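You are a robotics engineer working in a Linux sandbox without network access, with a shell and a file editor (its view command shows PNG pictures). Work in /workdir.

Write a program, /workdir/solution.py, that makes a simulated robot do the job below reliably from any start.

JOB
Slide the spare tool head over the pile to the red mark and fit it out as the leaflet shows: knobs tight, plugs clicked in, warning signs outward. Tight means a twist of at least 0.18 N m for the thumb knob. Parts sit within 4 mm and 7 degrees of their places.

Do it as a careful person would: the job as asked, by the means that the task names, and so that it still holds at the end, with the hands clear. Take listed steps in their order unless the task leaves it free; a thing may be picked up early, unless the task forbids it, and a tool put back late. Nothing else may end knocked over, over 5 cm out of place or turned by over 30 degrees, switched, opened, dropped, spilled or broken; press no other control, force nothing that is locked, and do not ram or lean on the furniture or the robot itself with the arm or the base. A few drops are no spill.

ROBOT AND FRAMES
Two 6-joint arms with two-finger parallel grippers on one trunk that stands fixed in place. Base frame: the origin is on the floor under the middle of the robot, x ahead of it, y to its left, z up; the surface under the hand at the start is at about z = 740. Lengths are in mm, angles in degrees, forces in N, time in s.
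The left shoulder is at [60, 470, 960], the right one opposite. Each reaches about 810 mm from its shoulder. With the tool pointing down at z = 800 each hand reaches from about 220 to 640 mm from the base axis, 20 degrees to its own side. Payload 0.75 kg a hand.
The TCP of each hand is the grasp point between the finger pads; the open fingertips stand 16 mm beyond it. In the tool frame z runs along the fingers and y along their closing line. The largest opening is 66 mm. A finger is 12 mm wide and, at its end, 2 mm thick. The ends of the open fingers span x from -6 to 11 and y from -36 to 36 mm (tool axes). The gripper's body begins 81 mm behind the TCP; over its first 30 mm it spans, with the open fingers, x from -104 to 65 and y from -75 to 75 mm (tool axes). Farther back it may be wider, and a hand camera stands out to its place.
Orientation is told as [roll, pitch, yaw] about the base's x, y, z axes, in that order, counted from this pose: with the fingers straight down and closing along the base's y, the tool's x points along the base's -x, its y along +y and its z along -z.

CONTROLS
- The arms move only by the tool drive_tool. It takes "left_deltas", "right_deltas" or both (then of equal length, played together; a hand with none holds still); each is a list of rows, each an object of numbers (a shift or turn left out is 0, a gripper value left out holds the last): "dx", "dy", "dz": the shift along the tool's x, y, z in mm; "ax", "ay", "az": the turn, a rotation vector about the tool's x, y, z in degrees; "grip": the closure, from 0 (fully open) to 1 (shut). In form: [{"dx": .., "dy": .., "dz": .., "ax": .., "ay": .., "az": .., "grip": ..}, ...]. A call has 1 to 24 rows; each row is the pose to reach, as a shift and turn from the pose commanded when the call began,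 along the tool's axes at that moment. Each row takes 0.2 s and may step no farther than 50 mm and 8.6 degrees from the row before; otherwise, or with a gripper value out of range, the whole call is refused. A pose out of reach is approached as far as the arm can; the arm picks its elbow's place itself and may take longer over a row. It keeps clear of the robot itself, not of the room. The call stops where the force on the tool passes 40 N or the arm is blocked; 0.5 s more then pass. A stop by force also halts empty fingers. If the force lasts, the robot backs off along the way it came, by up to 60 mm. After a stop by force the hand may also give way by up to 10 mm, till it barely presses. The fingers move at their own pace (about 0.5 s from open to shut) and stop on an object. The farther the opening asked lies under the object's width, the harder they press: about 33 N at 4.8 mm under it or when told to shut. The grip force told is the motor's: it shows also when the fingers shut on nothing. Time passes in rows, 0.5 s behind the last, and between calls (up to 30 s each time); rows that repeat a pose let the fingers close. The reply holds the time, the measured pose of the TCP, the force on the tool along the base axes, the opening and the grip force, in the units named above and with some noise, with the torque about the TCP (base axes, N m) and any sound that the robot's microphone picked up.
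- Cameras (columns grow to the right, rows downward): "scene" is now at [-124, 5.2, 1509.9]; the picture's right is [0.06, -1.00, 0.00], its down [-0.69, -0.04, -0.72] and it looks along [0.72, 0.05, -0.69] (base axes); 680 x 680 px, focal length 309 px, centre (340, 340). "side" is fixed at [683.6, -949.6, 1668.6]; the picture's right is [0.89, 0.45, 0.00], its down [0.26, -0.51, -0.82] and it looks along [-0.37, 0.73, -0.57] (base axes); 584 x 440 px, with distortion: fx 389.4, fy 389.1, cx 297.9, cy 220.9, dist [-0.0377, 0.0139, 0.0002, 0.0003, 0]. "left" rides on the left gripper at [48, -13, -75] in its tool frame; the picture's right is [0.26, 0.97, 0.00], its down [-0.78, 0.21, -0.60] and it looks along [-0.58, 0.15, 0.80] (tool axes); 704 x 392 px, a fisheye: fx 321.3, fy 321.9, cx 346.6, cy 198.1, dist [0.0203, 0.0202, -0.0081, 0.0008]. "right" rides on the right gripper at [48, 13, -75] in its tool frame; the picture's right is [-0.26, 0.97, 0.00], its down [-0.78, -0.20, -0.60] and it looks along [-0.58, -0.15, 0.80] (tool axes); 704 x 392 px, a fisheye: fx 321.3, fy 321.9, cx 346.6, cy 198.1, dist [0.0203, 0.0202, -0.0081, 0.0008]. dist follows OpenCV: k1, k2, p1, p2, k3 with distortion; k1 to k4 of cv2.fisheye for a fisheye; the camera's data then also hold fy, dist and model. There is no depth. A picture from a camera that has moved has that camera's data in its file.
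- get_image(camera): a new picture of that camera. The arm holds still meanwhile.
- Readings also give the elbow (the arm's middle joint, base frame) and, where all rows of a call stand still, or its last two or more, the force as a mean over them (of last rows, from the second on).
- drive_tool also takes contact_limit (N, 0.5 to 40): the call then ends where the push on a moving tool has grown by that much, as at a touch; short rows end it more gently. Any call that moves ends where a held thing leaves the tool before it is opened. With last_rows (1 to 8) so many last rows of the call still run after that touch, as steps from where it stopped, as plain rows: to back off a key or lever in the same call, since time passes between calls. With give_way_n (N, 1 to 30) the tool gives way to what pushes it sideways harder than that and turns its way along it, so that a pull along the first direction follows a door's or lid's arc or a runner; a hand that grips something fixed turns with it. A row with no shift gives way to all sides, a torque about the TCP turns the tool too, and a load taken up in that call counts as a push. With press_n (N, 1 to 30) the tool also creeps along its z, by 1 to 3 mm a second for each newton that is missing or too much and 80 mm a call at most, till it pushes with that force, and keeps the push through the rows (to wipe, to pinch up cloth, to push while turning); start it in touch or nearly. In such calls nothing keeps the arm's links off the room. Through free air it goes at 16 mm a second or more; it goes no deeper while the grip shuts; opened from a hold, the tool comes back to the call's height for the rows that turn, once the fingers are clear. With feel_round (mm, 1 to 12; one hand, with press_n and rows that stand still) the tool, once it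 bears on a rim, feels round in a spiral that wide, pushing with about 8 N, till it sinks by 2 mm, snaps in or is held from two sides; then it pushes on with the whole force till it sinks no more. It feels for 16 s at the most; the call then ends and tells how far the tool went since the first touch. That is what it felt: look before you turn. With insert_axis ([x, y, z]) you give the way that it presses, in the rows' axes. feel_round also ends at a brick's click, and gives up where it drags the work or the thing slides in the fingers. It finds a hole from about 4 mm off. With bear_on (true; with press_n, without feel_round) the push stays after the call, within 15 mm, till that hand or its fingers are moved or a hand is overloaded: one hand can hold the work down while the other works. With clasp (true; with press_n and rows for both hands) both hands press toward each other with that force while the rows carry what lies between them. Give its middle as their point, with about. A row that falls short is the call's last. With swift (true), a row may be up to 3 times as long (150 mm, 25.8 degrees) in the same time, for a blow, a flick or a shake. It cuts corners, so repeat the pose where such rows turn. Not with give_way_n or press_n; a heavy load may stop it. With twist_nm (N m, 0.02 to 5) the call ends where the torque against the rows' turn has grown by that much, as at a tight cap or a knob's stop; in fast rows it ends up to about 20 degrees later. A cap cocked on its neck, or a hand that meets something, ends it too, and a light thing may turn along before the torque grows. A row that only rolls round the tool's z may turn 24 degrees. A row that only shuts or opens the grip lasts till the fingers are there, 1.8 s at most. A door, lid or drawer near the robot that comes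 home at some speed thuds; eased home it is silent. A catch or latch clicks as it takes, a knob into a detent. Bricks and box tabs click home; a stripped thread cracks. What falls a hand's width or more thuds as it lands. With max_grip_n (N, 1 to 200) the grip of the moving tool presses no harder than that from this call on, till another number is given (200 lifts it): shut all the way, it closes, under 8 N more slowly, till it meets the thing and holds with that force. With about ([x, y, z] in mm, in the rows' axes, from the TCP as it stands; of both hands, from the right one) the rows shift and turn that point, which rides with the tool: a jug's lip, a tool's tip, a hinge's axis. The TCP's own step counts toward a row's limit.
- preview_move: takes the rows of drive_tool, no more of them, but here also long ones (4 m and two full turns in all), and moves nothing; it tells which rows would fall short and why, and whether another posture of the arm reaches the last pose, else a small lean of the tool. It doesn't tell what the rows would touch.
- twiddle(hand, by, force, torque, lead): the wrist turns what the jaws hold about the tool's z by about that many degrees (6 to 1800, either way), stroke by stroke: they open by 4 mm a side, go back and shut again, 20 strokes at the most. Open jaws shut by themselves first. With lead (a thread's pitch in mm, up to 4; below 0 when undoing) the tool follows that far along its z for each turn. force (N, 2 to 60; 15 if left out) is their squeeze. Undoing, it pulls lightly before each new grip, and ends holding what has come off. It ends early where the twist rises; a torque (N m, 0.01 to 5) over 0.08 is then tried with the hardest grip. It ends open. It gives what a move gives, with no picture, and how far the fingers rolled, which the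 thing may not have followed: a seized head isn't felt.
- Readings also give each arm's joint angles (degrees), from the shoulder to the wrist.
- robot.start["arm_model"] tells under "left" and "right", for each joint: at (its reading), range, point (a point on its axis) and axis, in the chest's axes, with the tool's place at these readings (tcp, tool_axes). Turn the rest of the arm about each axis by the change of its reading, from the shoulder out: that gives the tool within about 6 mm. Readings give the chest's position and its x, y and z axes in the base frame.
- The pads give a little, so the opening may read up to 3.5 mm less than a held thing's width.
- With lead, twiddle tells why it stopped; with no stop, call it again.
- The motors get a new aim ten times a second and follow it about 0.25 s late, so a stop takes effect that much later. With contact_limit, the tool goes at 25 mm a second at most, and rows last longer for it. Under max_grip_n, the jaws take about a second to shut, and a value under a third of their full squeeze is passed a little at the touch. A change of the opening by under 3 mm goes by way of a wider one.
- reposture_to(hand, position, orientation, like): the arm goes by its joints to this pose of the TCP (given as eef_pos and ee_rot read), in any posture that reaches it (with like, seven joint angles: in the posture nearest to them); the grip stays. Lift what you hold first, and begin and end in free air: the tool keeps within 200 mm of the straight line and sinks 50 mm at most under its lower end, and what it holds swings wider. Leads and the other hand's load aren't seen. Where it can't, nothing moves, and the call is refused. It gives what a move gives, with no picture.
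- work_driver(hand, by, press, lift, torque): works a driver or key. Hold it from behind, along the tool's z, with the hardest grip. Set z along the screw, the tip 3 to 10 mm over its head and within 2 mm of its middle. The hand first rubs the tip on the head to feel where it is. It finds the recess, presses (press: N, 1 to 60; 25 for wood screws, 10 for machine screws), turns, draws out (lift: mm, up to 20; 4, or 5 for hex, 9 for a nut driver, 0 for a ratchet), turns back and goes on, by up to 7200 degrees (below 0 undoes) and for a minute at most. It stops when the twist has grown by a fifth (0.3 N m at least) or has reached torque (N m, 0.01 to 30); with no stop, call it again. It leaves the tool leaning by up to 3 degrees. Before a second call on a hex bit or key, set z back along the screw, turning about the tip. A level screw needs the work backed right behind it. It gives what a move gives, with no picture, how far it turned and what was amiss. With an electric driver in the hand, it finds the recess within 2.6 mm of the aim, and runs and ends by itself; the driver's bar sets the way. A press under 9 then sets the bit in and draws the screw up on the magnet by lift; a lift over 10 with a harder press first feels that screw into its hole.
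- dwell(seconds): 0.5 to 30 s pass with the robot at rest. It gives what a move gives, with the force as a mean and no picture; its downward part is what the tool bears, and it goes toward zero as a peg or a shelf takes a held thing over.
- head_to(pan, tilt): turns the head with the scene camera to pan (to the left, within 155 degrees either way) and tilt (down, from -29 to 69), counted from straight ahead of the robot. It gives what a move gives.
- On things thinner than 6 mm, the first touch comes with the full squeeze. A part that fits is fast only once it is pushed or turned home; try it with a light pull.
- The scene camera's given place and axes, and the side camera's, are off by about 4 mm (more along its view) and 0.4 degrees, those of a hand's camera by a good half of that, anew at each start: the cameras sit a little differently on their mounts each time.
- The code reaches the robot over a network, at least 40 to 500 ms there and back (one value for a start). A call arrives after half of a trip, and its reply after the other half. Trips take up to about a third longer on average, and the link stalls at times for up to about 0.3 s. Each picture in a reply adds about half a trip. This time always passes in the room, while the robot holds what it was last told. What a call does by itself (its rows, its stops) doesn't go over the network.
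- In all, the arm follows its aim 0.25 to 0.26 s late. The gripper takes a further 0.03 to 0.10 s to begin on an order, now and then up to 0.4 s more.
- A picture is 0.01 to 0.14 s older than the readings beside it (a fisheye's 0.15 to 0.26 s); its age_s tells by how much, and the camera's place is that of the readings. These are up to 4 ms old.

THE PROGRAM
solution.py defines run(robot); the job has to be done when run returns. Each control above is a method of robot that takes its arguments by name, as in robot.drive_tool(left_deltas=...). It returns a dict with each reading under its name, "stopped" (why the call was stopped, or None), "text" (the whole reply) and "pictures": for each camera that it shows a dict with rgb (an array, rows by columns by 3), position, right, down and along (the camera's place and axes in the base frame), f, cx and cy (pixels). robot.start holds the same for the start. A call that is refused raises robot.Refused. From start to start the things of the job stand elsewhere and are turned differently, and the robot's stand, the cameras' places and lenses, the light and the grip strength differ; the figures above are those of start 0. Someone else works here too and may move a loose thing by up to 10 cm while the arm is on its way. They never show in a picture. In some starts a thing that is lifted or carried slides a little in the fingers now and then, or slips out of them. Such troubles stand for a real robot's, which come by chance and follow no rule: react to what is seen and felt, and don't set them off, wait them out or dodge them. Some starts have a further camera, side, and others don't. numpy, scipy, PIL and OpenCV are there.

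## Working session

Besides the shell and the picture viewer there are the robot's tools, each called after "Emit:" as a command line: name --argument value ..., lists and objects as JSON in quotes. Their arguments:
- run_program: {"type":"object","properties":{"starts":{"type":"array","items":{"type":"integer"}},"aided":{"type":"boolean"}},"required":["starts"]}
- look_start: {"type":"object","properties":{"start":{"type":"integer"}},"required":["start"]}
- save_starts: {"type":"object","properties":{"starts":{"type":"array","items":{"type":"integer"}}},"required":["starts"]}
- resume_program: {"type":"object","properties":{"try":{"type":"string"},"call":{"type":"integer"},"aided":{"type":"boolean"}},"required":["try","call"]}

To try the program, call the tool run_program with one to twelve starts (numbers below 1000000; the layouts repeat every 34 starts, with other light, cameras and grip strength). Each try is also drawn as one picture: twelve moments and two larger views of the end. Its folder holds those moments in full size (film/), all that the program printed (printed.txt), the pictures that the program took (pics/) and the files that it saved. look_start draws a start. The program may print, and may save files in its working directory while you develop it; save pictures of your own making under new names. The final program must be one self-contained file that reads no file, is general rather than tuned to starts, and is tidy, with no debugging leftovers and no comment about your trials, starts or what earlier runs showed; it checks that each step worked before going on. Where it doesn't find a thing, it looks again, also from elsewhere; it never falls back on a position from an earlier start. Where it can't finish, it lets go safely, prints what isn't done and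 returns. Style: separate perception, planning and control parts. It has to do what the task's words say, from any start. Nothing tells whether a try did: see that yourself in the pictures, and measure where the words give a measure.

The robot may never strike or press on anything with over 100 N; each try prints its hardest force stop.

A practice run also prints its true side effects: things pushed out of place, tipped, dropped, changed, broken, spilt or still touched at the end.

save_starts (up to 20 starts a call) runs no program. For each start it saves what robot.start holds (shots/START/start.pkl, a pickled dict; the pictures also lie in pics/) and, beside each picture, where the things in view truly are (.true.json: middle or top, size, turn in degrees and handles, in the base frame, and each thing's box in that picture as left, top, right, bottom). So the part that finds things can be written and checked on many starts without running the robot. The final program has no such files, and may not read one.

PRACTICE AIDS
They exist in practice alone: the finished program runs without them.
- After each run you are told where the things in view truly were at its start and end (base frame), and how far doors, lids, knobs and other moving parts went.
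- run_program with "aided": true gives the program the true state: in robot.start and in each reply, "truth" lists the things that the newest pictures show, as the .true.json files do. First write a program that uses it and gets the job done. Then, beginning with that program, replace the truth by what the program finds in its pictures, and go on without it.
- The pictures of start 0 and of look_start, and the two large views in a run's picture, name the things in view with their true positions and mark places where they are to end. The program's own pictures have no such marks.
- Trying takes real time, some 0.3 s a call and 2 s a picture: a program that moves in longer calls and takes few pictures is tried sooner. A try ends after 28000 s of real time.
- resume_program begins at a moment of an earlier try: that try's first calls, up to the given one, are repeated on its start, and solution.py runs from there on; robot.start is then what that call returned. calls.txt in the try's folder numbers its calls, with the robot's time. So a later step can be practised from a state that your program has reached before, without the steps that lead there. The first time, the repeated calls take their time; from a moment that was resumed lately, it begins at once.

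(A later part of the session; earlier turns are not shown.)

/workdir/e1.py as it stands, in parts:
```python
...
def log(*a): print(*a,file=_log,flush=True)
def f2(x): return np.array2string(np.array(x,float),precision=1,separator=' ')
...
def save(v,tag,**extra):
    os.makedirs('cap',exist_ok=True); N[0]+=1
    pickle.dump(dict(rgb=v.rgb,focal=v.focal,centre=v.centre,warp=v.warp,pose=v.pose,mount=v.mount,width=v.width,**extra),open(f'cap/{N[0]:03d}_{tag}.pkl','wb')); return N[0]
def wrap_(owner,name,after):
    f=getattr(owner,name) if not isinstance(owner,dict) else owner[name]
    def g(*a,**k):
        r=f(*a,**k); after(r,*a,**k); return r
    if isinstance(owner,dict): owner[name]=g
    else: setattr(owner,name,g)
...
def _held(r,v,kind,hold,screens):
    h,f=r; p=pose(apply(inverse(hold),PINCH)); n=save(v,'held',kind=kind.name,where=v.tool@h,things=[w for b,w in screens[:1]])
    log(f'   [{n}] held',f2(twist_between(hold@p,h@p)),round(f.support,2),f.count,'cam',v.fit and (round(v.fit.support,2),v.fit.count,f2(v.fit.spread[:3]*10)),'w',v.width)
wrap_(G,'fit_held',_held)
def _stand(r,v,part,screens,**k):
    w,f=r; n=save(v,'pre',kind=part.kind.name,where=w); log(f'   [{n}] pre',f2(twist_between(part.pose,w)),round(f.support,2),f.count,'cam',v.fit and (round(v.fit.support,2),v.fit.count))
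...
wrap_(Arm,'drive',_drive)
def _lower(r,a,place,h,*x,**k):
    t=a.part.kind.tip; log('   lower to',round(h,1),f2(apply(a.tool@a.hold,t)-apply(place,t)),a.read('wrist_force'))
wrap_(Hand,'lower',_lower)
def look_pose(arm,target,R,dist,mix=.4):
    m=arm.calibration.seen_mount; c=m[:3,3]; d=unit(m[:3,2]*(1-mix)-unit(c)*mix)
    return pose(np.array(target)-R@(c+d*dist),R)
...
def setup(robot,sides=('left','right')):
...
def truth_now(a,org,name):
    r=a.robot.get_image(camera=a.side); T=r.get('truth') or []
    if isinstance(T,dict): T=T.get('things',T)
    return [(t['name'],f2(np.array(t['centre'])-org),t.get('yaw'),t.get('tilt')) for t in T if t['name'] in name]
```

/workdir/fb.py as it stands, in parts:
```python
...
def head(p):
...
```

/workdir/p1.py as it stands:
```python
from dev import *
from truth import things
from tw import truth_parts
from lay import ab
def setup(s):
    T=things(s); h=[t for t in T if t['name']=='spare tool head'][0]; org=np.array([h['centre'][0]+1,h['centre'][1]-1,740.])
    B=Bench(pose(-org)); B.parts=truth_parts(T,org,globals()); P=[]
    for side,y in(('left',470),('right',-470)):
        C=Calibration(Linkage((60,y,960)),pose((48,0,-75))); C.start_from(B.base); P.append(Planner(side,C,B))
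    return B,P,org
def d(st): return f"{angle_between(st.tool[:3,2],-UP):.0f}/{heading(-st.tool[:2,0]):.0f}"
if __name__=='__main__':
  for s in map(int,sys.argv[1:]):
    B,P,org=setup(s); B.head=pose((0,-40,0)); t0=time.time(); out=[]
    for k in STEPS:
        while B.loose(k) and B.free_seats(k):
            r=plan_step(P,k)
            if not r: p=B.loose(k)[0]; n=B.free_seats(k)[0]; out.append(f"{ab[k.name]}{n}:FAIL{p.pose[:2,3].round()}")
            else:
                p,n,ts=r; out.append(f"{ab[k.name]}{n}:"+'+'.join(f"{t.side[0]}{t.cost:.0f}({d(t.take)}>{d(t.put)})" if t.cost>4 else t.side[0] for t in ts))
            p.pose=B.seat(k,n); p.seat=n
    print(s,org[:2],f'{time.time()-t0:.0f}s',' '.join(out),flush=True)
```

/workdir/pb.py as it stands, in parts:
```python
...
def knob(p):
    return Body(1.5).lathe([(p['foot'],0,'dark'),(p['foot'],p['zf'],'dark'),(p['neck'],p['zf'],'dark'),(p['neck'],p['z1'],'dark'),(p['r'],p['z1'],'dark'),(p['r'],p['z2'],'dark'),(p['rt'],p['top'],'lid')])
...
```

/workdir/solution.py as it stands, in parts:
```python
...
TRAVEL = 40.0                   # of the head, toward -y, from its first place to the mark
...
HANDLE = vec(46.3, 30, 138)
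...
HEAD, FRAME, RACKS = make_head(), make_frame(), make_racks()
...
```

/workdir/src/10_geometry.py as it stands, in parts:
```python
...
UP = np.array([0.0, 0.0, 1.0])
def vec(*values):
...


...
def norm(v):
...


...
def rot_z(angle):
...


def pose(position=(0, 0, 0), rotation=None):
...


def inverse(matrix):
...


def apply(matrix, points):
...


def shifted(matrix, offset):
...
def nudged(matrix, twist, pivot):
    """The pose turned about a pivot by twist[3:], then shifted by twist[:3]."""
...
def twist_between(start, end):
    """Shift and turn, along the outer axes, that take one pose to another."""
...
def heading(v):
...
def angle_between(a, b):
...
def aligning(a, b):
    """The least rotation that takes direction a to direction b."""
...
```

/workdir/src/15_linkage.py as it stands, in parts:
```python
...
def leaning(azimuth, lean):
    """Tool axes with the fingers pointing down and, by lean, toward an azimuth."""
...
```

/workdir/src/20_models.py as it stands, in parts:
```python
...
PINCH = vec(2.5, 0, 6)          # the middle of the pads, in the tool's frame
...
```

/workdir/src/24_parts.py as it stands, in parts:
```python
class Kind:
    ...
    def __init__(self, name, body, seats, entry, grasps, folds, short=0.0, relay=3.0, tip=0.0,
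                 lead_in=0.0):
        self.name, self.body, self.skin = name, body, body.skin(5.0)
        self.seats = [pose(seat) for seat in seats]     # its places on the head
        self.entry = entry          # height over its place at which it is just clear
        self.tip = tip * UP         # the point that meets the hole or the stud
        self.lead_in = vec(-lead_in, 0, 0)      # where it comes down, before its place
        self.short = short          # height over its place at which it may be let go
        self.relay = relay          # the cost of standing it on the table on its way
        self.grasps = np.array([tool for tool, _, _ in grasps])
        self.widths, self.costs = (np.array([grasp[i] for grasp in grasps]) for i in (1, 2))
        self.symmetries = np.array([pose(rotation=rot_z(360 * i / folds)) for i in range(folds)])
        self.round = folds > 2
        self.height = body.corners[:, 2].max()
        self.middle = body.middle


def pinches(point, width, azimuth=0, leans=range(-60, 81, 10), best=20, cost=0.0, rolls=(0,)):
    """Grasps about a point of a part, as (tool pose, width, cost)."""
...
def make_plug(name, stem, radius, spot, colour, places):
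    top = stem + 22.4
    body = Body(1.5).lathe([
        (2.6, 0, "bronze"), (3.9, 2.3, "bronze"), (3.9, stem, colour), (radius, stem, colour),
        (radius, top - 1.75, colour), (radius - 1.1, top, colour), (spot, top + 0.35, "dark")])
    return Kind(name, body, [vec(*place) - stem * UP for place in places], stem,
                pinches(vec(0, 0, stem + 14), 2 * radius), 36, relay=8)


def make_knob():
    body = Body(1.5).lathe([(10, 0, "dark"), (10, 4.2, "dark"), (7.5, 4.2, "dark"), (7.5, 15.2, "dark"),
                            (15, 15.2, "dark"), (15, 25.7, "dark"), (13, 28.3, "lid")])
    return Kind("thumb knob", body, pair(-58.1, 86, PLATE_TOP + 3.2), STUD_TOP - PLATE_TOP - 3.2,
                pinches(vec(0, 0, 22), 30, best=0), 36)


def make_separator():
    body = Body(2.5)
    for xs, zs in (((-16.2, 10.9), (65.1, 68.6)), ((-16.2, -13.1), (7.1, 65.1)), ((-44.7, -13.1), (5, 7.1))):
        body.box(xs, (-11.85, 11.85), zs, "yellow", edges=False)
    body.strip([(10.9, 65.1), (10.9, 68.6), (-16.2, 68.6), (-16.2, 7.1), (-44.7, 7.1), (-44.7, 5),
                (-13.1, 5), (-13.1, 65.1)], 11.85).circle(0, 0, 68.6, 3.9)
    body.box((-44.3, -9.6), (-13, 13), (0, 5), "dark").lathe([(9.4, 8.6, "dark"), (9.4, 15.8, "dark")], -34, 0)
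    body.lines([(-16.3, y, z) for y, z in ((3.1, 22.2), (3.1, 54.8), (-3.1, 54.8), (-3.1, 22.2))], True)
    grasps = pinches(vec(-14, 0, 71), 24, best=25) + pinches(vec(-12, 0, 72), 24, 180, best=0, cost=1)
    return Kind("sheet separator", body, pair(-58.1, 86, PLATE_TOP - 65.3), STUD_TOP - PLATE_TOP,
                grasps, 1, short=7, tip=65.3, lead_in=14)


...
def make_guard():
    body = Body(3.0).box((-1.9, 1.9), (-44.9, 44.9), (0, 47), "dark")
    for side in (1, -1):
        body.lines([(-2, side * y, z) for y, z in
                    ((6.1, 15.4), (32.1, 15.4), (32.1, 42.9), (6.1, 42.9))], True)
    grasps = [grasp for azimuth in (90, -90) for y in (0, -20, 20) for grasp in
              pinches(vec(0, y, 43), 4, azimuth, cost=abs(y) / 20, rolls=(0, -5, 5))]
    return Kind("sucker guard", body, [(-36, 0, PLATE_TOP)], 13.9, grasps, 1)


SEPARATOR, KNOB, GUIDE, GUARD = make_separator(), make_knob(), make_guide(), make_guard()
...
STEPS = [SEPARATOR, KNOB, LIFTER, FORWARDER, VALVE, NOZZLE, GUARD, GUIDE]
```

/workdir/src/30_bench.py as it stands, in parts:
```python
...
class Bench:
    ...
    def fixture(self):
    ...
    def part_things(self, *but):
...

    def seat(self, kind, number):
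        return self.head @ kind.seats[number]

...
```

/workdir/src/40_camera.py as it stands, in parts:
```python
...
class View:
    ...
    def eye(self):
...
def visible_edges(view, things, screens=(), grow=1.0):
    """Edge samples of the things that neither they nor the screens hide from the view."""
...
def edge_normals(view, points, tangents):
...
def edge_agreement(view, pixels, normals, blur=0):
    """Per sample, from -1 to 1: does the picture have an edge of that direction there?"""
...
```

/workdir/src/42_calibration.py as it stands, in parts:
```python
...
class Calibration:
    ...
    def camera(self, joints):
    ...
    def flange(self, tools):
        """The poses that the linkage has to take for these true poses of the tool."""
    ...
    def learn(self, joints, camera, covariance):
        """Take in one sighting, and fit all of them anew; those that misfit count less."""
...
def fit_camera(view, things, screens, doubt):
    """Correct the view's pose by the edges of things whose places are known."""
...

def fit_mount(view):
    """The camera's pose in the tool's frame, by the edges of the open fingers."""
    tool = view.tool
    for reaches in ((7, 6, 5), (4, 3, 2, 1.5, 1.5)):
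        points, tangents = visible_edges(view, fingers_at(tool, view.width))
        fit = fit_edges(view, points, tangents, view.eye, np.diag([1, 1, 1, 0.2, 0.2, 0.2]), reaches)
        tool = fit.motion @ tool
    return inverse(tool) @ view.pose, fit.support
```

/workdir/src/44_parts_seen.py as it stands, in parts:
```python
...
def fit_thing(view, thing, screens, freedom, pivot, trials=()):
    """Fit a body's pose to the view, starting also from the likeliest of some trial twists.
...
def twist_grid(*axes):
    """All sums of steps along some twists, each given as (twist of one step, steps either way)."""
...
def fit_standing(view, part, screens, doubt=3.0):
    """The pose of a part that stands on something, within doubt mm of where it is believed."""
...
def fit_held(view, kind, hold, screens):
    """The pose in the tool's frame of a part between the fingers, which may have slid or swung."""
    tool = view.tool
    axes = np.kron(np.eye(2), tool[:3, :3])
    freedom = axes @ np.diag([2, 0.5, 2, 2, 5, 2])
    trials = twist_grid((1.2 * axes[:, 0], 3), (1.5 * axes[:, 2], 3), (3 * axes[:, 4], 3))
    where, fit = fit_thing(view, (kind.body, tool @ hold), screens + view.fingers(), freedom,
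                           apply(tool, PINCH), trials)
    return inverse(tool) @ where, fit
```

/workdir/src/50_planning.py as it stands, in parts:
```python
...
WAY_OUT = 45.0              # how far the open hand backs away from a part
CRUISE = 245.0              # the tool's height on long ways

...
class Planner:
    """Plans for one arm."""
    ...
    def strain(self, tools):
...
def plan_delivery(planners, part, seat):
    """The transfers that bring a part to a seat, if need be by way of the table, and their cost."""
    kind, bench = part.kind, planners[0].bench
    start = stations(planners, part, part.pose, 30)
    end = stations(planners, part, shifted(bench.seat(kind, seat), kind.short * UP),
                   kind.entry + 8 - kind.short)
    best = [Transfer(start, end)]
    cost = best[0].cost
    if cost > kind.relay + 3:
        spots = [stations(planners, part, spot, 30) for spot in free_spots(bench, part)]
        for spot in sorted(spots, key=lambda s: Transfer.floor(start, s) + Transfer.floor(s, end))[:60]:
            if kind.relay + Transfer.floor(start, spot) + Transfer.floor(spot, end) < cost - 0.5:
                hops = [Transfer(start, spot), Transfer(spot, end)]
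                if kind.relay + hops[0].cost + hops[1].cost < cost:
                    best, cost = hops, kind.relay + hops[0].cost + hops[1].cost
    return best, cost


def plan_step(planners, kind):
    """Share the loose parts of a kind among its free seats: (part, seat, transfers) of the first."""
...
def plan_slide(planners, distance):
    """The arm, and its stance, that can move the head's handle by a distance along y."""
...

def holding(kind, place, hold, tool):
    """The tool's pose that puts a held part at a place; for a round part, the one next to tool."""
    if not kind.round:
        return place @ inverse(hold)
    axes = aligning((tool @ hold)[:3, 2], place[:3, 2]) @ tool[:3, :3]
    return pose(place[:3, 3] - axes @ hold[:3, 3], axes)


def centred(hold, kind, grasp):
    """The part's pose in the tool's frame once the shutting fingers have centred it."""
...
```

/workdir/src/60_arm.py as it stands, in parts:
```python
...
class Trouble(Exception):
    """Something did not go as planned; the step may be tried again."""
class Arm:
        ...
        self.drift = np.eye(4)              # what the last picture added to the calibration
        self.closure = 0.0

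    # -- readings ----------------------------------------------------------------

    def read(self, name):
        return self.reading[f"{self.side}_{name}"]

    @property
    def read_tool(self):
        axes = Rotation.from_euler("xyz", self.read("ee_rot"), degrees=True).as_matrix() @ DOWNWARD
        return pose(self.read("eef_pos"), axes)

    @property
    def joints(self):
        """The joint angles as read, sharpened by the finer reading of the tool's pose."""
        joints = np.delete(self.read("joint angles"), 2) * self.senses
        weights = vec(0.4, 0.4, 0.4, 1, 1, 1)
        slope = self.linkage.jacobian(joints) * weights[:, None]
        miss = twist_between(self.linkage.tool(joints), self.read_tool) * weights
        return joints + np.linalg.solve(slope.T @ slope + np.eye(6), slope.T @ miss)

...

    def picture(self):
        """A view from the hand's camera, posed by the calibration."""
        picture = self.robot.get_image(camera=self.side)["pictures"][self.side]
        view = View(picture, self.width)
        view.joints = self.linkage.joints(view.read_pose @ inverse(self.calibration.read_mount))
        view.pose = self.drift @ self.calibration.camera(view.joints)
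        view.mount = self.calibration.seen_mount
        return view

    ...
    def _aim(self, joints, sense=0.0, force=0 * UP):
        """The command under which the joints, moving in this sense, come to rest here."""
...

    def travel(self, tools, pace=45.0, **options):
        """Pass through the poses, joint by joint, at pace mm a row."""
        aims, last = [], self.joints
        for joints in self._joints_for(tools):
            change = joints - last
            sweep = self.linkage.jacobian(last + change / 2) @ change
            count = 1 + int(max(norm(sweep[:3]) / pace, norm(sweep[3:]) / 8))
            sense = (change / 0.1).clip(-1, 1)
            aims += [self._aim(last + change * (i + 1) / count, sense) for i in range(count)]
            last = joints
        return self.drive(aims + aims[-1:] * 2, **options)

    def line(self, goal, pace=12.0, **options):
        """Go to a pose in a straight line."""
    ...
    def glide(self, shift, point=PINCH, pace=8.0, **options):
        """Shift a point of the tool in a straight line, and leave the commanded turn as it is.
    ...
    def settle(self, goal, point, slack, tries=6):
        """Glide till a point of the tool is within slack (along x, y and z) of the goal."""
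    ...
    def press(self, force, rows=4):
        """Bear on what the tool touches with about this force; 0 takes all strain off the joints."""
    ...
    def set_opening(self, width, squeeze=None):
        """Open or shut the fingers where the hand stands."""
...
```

View /workdir/v/a.png

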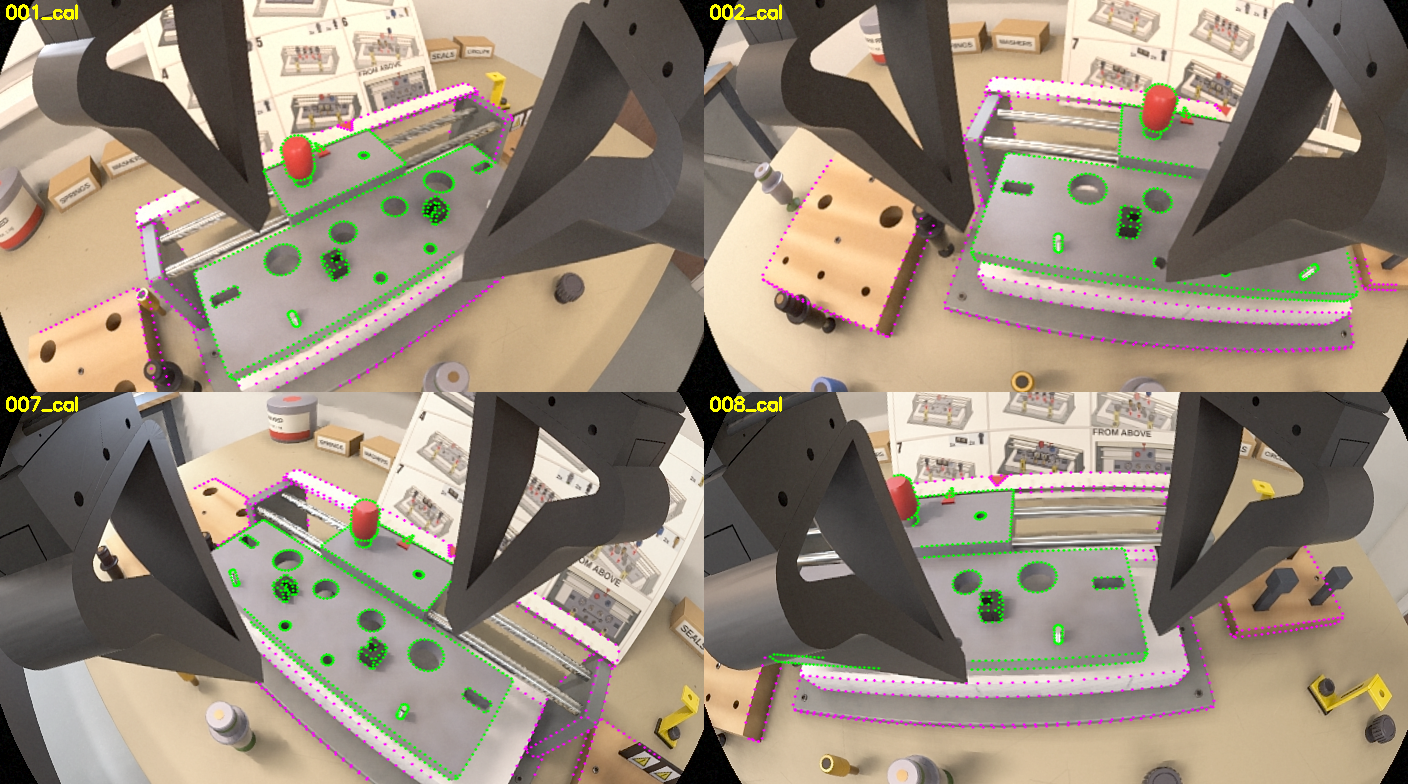

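```bash
cd /workdir && python - <<'EOF'
import re
def sub(f,a,b,n=1):
    s=open(f).read(); assert a in s,(f,a); open(f,'w').write(s.replace(a,b,n))
sub('src/30_bench.py','''    def seat(self, kind, number):''','''    def move_head(self, distance):
        """The head has moved along its rails, and the fitted parts with it."""
        self.head = shifted(self.head, (0, distance, 0))
        for part in self.parts:
            if part.seat is not None:
                part.pose = shifted(part.pose, (0, distance, 0))

    @property
    def head_miss(self):
        """What the head has to move along y to stand at the mark."""
        return -TRAVEL - self.head[1, 3]

    def seat(self, kind, number):''')
sub('src/42_calibration.py','''def fit_mount(view):''','''def head_shift(view, head, screens):
    """How far the head plainly lies along its rails from where it is believed, or 0."""
    points, tangents = visible_edges(view, [(HEAD, head)], screens + view.fingers(), 2.0)
    across = np.abs(tangents[:, 1]) < 0.8
    if across.sum() < 40:
        return 0.0
    shifts = np.arange(-TRAVEL - 3, TRAVEL, 0.5) - head[1, 3]
    moved = points[across] + shifts[:, None, None] * (0, 1, 0)
    scores = edge_agreement(view, *edge_normals(view, moved, tangents[across]), 1.2).mean(1)
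    plain = scores.max() > max(0.2, 1.4 * scores[np.abs(shifts) < 1.2].max(initial=0))
    return shifts[scores.argmax()] if plain else 0.0


def fit_mount(view):''')
sub('src/44_parts_seen.py','''    trials = twist_grid((1.2 * axes[:, 0], 3), (1.5 * axes[:, 2], 3), (3 * axes[:, 4], 3))
    where, fit = fit_thing(view, (kind.body, tool @ hold), screens + view.fingers(), freedom,
                           apply(tool, PINCH), trials)
    return inverse(tool) @ where, fit''','''    for slide, swing in ((3, 3), (7, 9)):
        trials = twist_grid((1.2 * axes[:, 0], slide), (1.5 * axes[:, 2], slide), (3 * axes[:, 4], swing))
        where, fit = fit_thing(view, (kind.body, tool @ hold), screens + view.fingers(), freedom,
                               apply(tool, PINCH), trials)
        if fit.support > 0.5:
            break
    return inverse(tool) @ where, fit


def fit_seated(view, part, screens):
    """The pose of a part in or over its seat."""
    _, _, z, _, _, yaw = np.eye(6)
    freedom = np.diag([0.6, 0.6, 4, 2, 2, 0.01 if part.kind.round else 3.0])
    axes = [(1.5 * z, 8)] + [(4 * yaw, 2)] * (not part.kind.round)
    pivot = apply(part.pose, part.kind.tip)
    return fit_thing(view, part.thing, screens + view.fingers(), freedom, pivot, twist_grid(*axes))''')
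sub('src/50_planning.py','''def holding(kind, place, hold, tool):
    """The tool's pose that puts a held part at a place; for a round part, the one next to tool."""
    if not kind.round:
        return place @ inverse(hold)
''','''class Stroke:
    """The longest clockwise sweep that an arm can make about a knob, with its hand at some lean."""

    STEP, OPENING = 8.0, 42.0

    def __init__(self, planner, knob, lean):
        self.side, self.lean = planner.side, lean
        things, grip = planner.bench.things(knob), apply(knob.pose, KNOB_GRIP)
        ahead = heading(grip - planner.calibration.shoulder)

        def tool(azimuth):
            axes = leaning(ahead + azimuth, lean)
            return pose(grip - axes[:, 2] * PINCH[2], axes)

        def free(azimuth):
            fingers, palm = planner.room(tool(azimuth), self.OPENING, things)
            stretch = planner.linkage.stretch(planner.calibration.flange(tool(azimuth)))
            return planner.strain(tool(azimuth)) < np.inf and stretch < 596 and fingers > 3 and palm > 8

        left, right = (list(itertools.takewhile(free, np.arange(0, end, np.sign(end) * self.STEP)))
                       for end in (155, -155))
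        self.tools = np.array([tool(azimuth) for azimuth in left[:0:-1] + right])
        self.sweep = self.STEP * (len(self.tools) - 1)
        self.cost = 360 / self.sweep + lean / 12 if self.sweep > 0 else np.inf


def plan_stroke(planners, knob):
    return min((Stroke(planner, knob, lean) for planner in planners for lean in (0, 12, 18, 24, 32, 40, 48)),
               key=lambda stroke: stroke.cost)


def holding(kind, place, hold, tool):
    """The tool's pose, next to the given one, that puts a held part at a place."""
    if not kind.round:
        return min((place @ symmetry @ inverse(hold) for symmetry in kind.symmetries),
                   key=lambda option: norm(twist_between(tool, option)[3:]))
''')
sub('src/24_parts.py','''def make_knob():''','''KNOB_GRIP, KNOB_PITCH, THREAD = vec(0, 0, 22), 2.0, 6.8     # THREAD: its way from first bite to seat


def make_knob():''')
sub('src/24_parts.py','''                pinches(vec(0, 0, 22), 30, best=0), 36)''','''                pinches(KNOB_GRIP, 30, best=10), 36, short=THREAD)''')
sub('src/24_parts.py','''                 lead_in=0.0):''','''                 lead_in=0.0, slant=0.0):''')
sub('src/24_parts.py','''        self.short = short ''','''        self.slant = nudged(np.eye(4), vec(0, 0, 0, 0, slant, 0), self.tip)     # as it is held on its way in
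        self.short = short ''')
sub('src/24_parts.py','''tip=65.3, lead_in=14)''','''tip=65.3, lead_in=14, slant=2.5)''')
sub('src/60_arm.py','''    def travel(self, tools, pace=45.0, **options):
        """Pass through the poses, joint by joint, at pace mm a row."""''','''    def travel(self, tools, pace=45.0, force=0 * UP, **options):
        """Pass through the poses, joint by joint, at pace mm a row, bearing down with a force."""''')
sub('src/60_arm.py','''aims += [self._aim(last + change * (i + 1) / count, sense) for''','''aims += [self._aim(last + change * (i + 1) / count, sense, force) for''')
sub('src/60_arm.py','''norm(sweep[3:]) / 8))''','''norm(sweep[3:]) / 8.3))''')
sub('src/60_arm.py','''    def picture(self):''','''    @property
    def twist(self):
        """The torque that the hand gives about its own axis, in N m."""
        return -float(self.read("moment") @ self.read_tool[:3, 2])

    def picture(self):''')
EOF
cat > src/70_hand.py <<'EOF'


# =============================================================================
# Control: a hand that looks, takes, carries and fits parts
# =============================================================================

SEEN = 0.35                 # the least share of a part's edges that a picture has to bear out
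SEARCH = [0 * UP] * 2 + [radius * rot_z(angle)[:, 0] for radius, count in ((1.0, 6), (2.0, 9))
                         for angle in np.arange(count) * 360 / count]


class Lost(Trouble):
    """A part is not where it was believed."""


class Hand(Arm):
    """An arm with its camera and planner, and the part that it holds.

    A place is given as a function that tells its pose, since seats ride with the head.
    """

    def __init__(self, robot, side, bench):
        super().__init__(robot, side)
        self.bench, self.planner = bench, Planner(side, self.calibration, bench)
        self.outward = 1 if side == "left" else -1
        self.part, self.hold = None, None       # the held part and its pose in the tool's frame
        self.held_width = 0.0

    # -- looking and moving about ------------------------------------------------

    def look(self):
        """Take a picture, and learn from the fixture in it where the hand and the head truly are."""
        self._follow()
        view, bench = self.picture(), self.bench
        start, doubt = view.pose, self.calibration.doubt(view.joints)
        view.fit = fit_camera(view, bench.fixture(), bench.part_things(), doubt)
        shift = head_shift(view, bench.head, bench.things()[1:])
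        if shift:
            bench.move_head(shift)
            view.pose = start
            view.fit = fit_camera(view, bench.fixture(), bench.part_things(), doubt)
        if view.fit:
            self.calibration.learn(view.joints, view.pose, view.fit.covariance)
            self.drift = view.pose @ inverse(self.calibration.camera(view.joints))
        return view

    def _follow(self):
        if self.part:
            self.part.pose = self.tool @ self.hold

    def go(self, goal):
        """Travel to a pose by a clear way."""
        load = apply(self.hold, self.part.kind.skin) if self.part else None
        route = self.planner.route(self.tool, goal, self.width, self.bench.things(self.part), load)
        if norm(goal[:3, 3] - self.tool[:3, 3]) > 60:
            self.drift = np.eye(4)
        if not self.travel(route):
            raise Trouble(f"the {self.side} hand was stopped on its way")

    @property
    def rest(self):
        return self.bench.base @ pose((330, self.outward * 500, 1060), leaning(self.outward * 5, 10))

    def park(self):
        if norm(self.tool[:3, 3] - self.rest[:3, 3]) > 40:
            self.go(self.rest)

    def back_off(self, stance):
        """Let go without strain, and draw the open hand away."""
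        self._follow()
        self.press(0 * UP, 2)
        self.set_opening(stance.opening)
        self.part = None
        self.line(shifted(self.tool, stance.way_out))

    # -- the head ------------------------------------------------------------------

    def slide(self, stance):
        """Take the head's red handle and move it along its rails to the mark."""
        self.set_opening(stance.opening)
        self.go(stance.outside)
        self.look()
        handle = apply(stance.tool, PINCH)
        handle[1] = apply(self.bench.head, HANDLE)[1]
        self.line(shifted(stance.tool, handle - apply(stance.tool, PINCH)))
        self.settle(handle, PINCH, vec(1, 1, 3))
        self.set_opening(0, 20)
        start = apply(self.tool, PINCH)
        self.settle(start + (0, self.bench.head_miss, 0), PINCH, vec(3, 0.4, 3))
        self.bench.move_head((apply(self.tool, PINCH) - start)[1])
        self.back_off(stance)
        self.look()

    # -- taking ----------------------------------------------------------------------

    def take(self, part, transfer):
        kind, stance = part.kind, transfer.take
        self.set_opening(stance.opening)
        self.go(stance.outside)
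        grasp = inverse(part.pose) @ stance.tool
        self._sight(part, 3.0)
        self.line(part.pose @ grasp)
        try:
            self._sight(part, 1.5)
            self.settle(apply(part.pose @ grasp, PINCH), PINCH, vec(0.7, 0.7, 1.2))
            self.set_opening(0, 200)
            if not -4 < self.width - kind.widths[transfer.grasp] < 2:
                raise Lost(f"the fingers missed the {kind.name}")
        except Trouble:
            self.back_off(stance)
            raise
        self.part, self.hold = part, centred(inverse(self.tool) @ part.pose, kind, transfer.grasp)
        self.held_width = self.width
        self.glide(LIFT * UP)
        self.watch_hold()

    def _sight(self, part, doubt):
        where, fit = fit_standing(self.look(), part, self.bench.things(part), doubt)
        if fit.support < SEEN:
            raise Lost(f"the {part.kind.name} is not where it was")
        shift = twist_between(part.pose, where) * (1, 1, 0, 0, 0, 1)
        part.pose = nudged(part.pose, shift, part.pose[:3, 3])

    def watch_hold(self):
        """See how the part lies between the fingers."""
        kind, view = self.part.kind, self.look()
        if self.width < self.held_width - min(3.0, 0.6 * self.held_width):
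            self.part = None
            raise Lost(f"the {kind.name} slipped out of the {self.side} hand")
        hold, fit = fit_held(view, kind, self.hold, self.bench.things(self.part))
        if fit.support > SEEN:
            self.hold = hold
        self._follow()

    # -- putting ---------------------------------------------------------------------

    def bring(self, place, tool, height):
        """Carry the part till it hangs straight, at a height over its place."""
        kind = self.part.kind
        for _ in range(4):
            goal = shifted(holding(kind, place(), self.hold, tool), height * UP)
            miss = twist_between(self.tool, goal)
            if norm(miss[:3]) > 30:
                self.go(shifted(goal, 6 * UP))
            elif norm(miss[3:]) > 1.2:
                self.line(shifted(goal, 3 * UP))
            else:
                break
            self.watch_hold()

    def tip_miss(self, place):
        """Where the held part's tip is, from where it is to end."""
        tip = self.part.kind.tip
        return apply(self.tool @ self.hold, tip) - apply(place(), tip)

    def shift_tip(self, place, offset, pace=5):
        return self.glide(offset - self.tip_miss(place), apply(self.hold, self.part.kind.tip), pace)

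    def settle_tip(self, place, offset):
        tip = self.part.kind.tip
        return self.settle(apply(place(), tip) + offset, apply(self.hold, tip), vec(0.35, 0.35, 1.2))

    def stand(self, spot, stance):
        """Stand the part on the table."""
        self.bring(lambda: spot, stance.tool, 6)
        self.settle_tip(lambda: spot, 3 * UP)
        self.shift_tip(lambda: spot, -2 * UP, pace=2)
        part = self.part
        self.back_off(stance)
        part.pose = pose(part.pose[:3, 3] * (1, 1, 0), aligning(part.pose[:3, 2], UP) @ part.pose[:3, :3])

    def enter(self, place, stance):
        """Set the part's tip into its hole, or onto its stud. Returns the offset that did it."""
        kind = self.part.kind
        depth = min(6.0, kind.entry - kind.short + 1)

        def before():
            return shifted(place() @ kind.slant, kind.lead_in)

        for attempt, aside in enumerate(SEARCH):
            over = (kind.entry + 3) * UP + aside
            goal = holding(kind, before(), self.hold, stance.tool)
            if attempt == 0 or norm(twist_between(self.tool, goal)[3:]) > 2.5:
                if attempt:
                    self.shift_tip(place, over + kind.lead_in)
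                self.bring(before, stance.tool, kind.entry + 4)
            self.settle_tip(place, over)
            self.watch_hold()
            self.settle_tip(place, over)
            self.shift_tip(place, (kind.entry - depth) * UP + aside, pace=2.5)
            self.watch_hold()
            if self.tip_miss(place)[2] < kind.entry - depth / 2:
                return self.tip_miss(place) * (1, 1, 0)
            self.shift_tip(place, over + UP)
        raise Trouble(f"the {kind.name} did not go in")

    def fit(self, seat, stance):
        """Put the held part into one of its seats on the head, and let it go."""
        part, kind = self.part, self.part.kind

        def place():
            return self.bench.seat(kind, seat)

        aside = self.enter(place, stance)
        while self.tip_miss(place)[2] > kind.short + 1.5:
            height = self.tip_miss(place)[2]
            self.shift_tip(place, max(kind.short, height - 15) * UP + aside)
            if self.tip_miss(place)[2] > height - 1:
                break
        if kind.clicks:
            self.click_in()
        self.watch_hold()
        self.back_off(stance)
        part.pose, part.seat = shifted(place(), THREAD * UP * (kind is KNOB)), seat

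    def click_in(self):
        for force in (6, 12, 18, 24):
            self.press(-force * UP)
            if "click" in self.reading["text"]:
                return True
        return False

    # -- tightening ------------------------------------------------------------------

    def tighten(self, knob, stroke):
        """Turn a knob down its stud, stroke by stroke, till it takes the twist."""
        planned, middle = knob.pose[:3, 3].copy(), len(stroke.tools) // 2

        def path():
            return pose(knob.pose[:3, 3] - planned) @ stroke.tools

        self.set_opening(stroke.OPENING)
        self.go(shifted(path()[middle], 25 * UP))
        self.look()
        self.line(path()[middle])
        self.travel(path()[middle::-1])
        for _ in range(3 + int(2000 / stroke.sweep)):
            where, fit = fit_seated(self.look(), knob, self.bench.things(knob))
            knob.pose[2, 3] = where[2, 3]
            axis = PINCH * (0, 0, 1)
            self.settle(apply(path()[0], axis), axis, vec(0.6, 0.6, 1.2))
            self.set_opening(0, 14)
            idle = self.twist
            sinks = np.arange(len(stroke.tools)) * stroke.STEP / 360 * KNOB_PITCH
            room = max(0.0, knob.pose[2, 3] - self.bench.seat(KNOB, knob.seat)[2, 3])
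            helix = [shifted(tool, -min(sink, room) * UP) for tool, sink in zip(path(), sinks)]
            for k in range(1, len(helix), 10):
                self.travel(helix[k:k + 10], force=-2 * UP)
                log('    stroke', k, round(self.twist - idle, 2), self.read('moment'), self.read('wrist_force'), f2(apply(self.tool, axis) - apply(path()[0], axis)))
                twist = self.twist - idle
                if abs(twist) > 0.25:
                    break
            knob.pose[2, 3] -= min(sinks[-1], room)
            self.set_opening(stroke.OPENING)
            if abs(twist) > 0.25:
                break
            self.travel(path()[::-1])
        self.line(shifted(self.tool, 30 * UP))
        return abs(twist) > 0.25
EOF
python - <<'EOF'
def sub(f,a,b,n=1):
    s=open(f).read(); assert a in s,(f,a); open(f,'w').write(s.replace(a,b,n))
f='/workdir/src/24_parts.py'
sub(f,'lead_in=0.0, slant=0.0):','lead_in=0.0, slant=0.0, clicks=False):')
sub(f,'        self.relay = relay ','        self.clicks = clicks\n        self.relay = relay ')
sub(f,'2 * radius), 36, relay=8)','2 * radius), 36, relay=8, clicks=True)')
sub(f,'13.9, grasps, 1)','13.9, grasps, 1, clicks=True)')
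f='/workdir/src/50_planning.py'
sub(f,'CRUISE = 245.0 ','LIFT = 35.0                 # how far a part is first raised\nCRUISE = 245.0 ')
sub(f,'part.pose, 30)','part.pose, LIFT)'); sub(f,'part, spot, 30)','part, spot, LIFT)')
f='/workdir/e1.py'
s=open(f).read()
a=s.index('def _lower'); b=s.index('def look_pose')
s=s[:a]+'''def _lower(r,a,place,off,*x,**k): log('   tip to',f2(off),f2(a.tip_miss(place)),a.read('wrist_force'))
wrap_(Hand,'shift_tip',_lower)
def _settle(r,a,place,off,*x,**k): log('   settle',f2(off),f2(a.tip_miss(place)-off),r)
wrap_(Hand,'settle_tip',_settle)
def _seated(r,v,part,screens):
    w,f=r; n=save(v,'seated',kind=part.kind.name,where=w); log(f'   [{n}] seated',f2(twist_between(part.pose,w)),'z',round(w[2,3],1),round(f.support,2),f.count,'cam',v.fit and round(v.fit.support,2))
wrap_(G,'fit_seated',_seated)
wrap_(Bench,'move_head',lambda r,b,d:log('   HEAD moved',round(d,1),'to',round(b.head[1,3],1)))
wrap_(Arm,'press',lambda r,a,F,*x:norm(F) and log('   press',F[2],a.read('wrist_force'),f2(a.tool[:3,3])))
'''+s[b:]
s=s.replace("def _stand(r,v,part,screens,**k):","def _stand(r,v,part,screens,*x,**k):").replace("round(f.support,2),f.count,'cam',v.fit and (round(v.fit.support,2),v.fit.count,f2(v.fit.spread[:3]*10)),'w',v.width)","round(f.support,2),f.count,'cam',v.fit and round(v.fit.support,2),'w',v.width)")
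s=s.replace("return [(t['name'],f2(np.array(t['centre'])-org),t.get('yaw'),t.get('tilt')) for t in T if t['name'] in name]","return [(t['name'][:8],f2(np.array(t['centre'])-org),t.get('yaw'),t.get('tilt')) for t in T if t['name'] in name]")
open(f,'w').write(s)
EOF
cat > e2.py <<'EOF'
def run(robot):
    B,H,org=setup(robot); P=[h.planner for h in H.values()]; S={'last':None}
    def use(side):
        a=H[side]
        if S['last'] not in (None,a): S['last'].park()
        S['last']=a; return a
    def slide():
        t=plan_slide(P,B.head_miss); use(t.side).slide(t.take)
    try:
      for k in STEPS:
        for _ in k.seats:
            if abs(B.head_miss)>2.5: slide()
            r=plan_step(P,k)
            if not r: log('no plan',k.name); break
            part,n,ts=r
            while True:
                t=ts[0]; a=use(t.side); log('==',k.name,n,t.side,len(ts),'lean',round(angle_between(t.take.tool[:3,2],-UP)),round(angle_between(t.put.tool[:3,2],-UP)),'t',a.reading['time_s'])
                a.take(part,t)
                if len(ts)==1: break
                a.stand(t.place,t.put); log(truth_now(a,org,[k.name])); ts=plan_delivery(P,part,n)[0]
            a.fit(n,t.put); fit_seated(a.look(),part,B.things(part)); log('  ',truth_now(a,org,[k.name,'spare tool head']))
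            if k is KNOB:
                st=plan_stroke(P,part); log('  stroke',st.side,st.lean,st.sweep); a=use(st.side); log('  tight',a.tighten(part,st),truth_now(a,org,[k.name,'spare tool head','sheet separator']))
      S['last'].park()
    except Exception: log(traceback.format_exc())
EOF
python p1.py 10 && python build.py e1.py e2.py
```

```text
10 [490.  20.] 8s ss0:r ss1:l tk0:r tk1:r ls0:r ls1:l fs1:l fs0:l vv0:r bn0:l bn1:l sg0:r rg0:r rg1:r+l
1836 lines
```

Emit:
run_program --starts '[10]' --aided true

```text
start 10: the program ran to its end; ended at 1281 s after 711 calls; force stops 0; side effects: none; picture: runs/020_start10/film.png
truly, at the start (base frame, mm): lifting sucker middle [322.0, 340.0, 777.0], turned 90.0 degrees; forwarding sucker middle [534.0, 221.0, 777.0], turned 113.0 degrees; sheet separator middle [514.0, -511.0, 774.0], turned 38.0 degrees; rear guide middle [495.0, -290.0, 777.0], turned -90.0 degrees; lifting sucker middle [332.0, 148.0, 777.0], turned -138.0 degrees; forwarding sucker middle [455.0, 494.0, 777.0], turned 134.0 degrees; sheet separator middle [333.0, -161.0, 774.0], turned -176.0 degrees; rear guide middle [495.0, -380.0, 777.0], turned -90.0 degrees; sucker guard middle [565.0, -335.0, 764.0], turned -90.0 degrees; blower nozzle middle [291.0, 268.0, 763.0], turned -2.0 degrees; thumb knob middle [640.0, -373.0, 754.0], turned -20.0 degrees; blower nozzle middle [391.0, 182.0, 763.0], turned -4.0 degrees; thumb knob middle [396.0, -297.0, 754.0], turned 36.0 degrees; vacuum valve middle [330.0, -21.0, 761.0], turned -146.0 degrees; spare tool head middle [489.0, 21.0, 836.0], slid to 0.0 (shut 0.0, open 40.0)
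truly, at the end (base frame, mm): lifting sucker middle [481.0, 3.0, 829.0], turned 11.0 degrees; forwarding sucker middle [482.0, -95.0, 829.0], turned 128.0 degrees; sheet separator middle [413.0, -108.0, 809.0], turned -90.0 degrees; rear guide middle [356.0, 20.0, 747.0], turned -40.0 degrees; lifting sucker middle [481.0, -44.0, 829.0], turned -147.0 degrees; forwarding sucker middle [481.0, 52.0, 829.0], turned 90.0 degrees; sheet separator middle [413.0, 65.0, 809.0], turned -90.0 degrees; rear guide middle [474.0, -145.0, 825.0], turned -89.0 degrees; sucker guard middle [453.0, -22.0, 864.0], turned -90.0 degrees; blower nozzle middle [432.0, 1.0, 839.0], turned 6.0 degrees; thumb knob middle [432.0, 65.0, 858.0], turned 3.0 degrees; blower nozzle middle [432.0, -43.0, 839.0], turned -14.0 degrees; thumb knob middle [432.0, -107.0, 858.0], turned 19.0 degrees; vacuum valve middle [536.0, -51.0, 853.0], turned -158.0 degrees; spare tool head middle [489.0, -20.0, 836.0], slid to 41.4 (shut 0.0, open 40.0); leaflet middle [746.0, -43.0, 873.0], turned -100.0 degrees
truly, parts that move: spare tool head slides from 0 (shut) to 40 (open) mm: 0 at the start, 0 to 45 on the way, 41.4 at the end
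```

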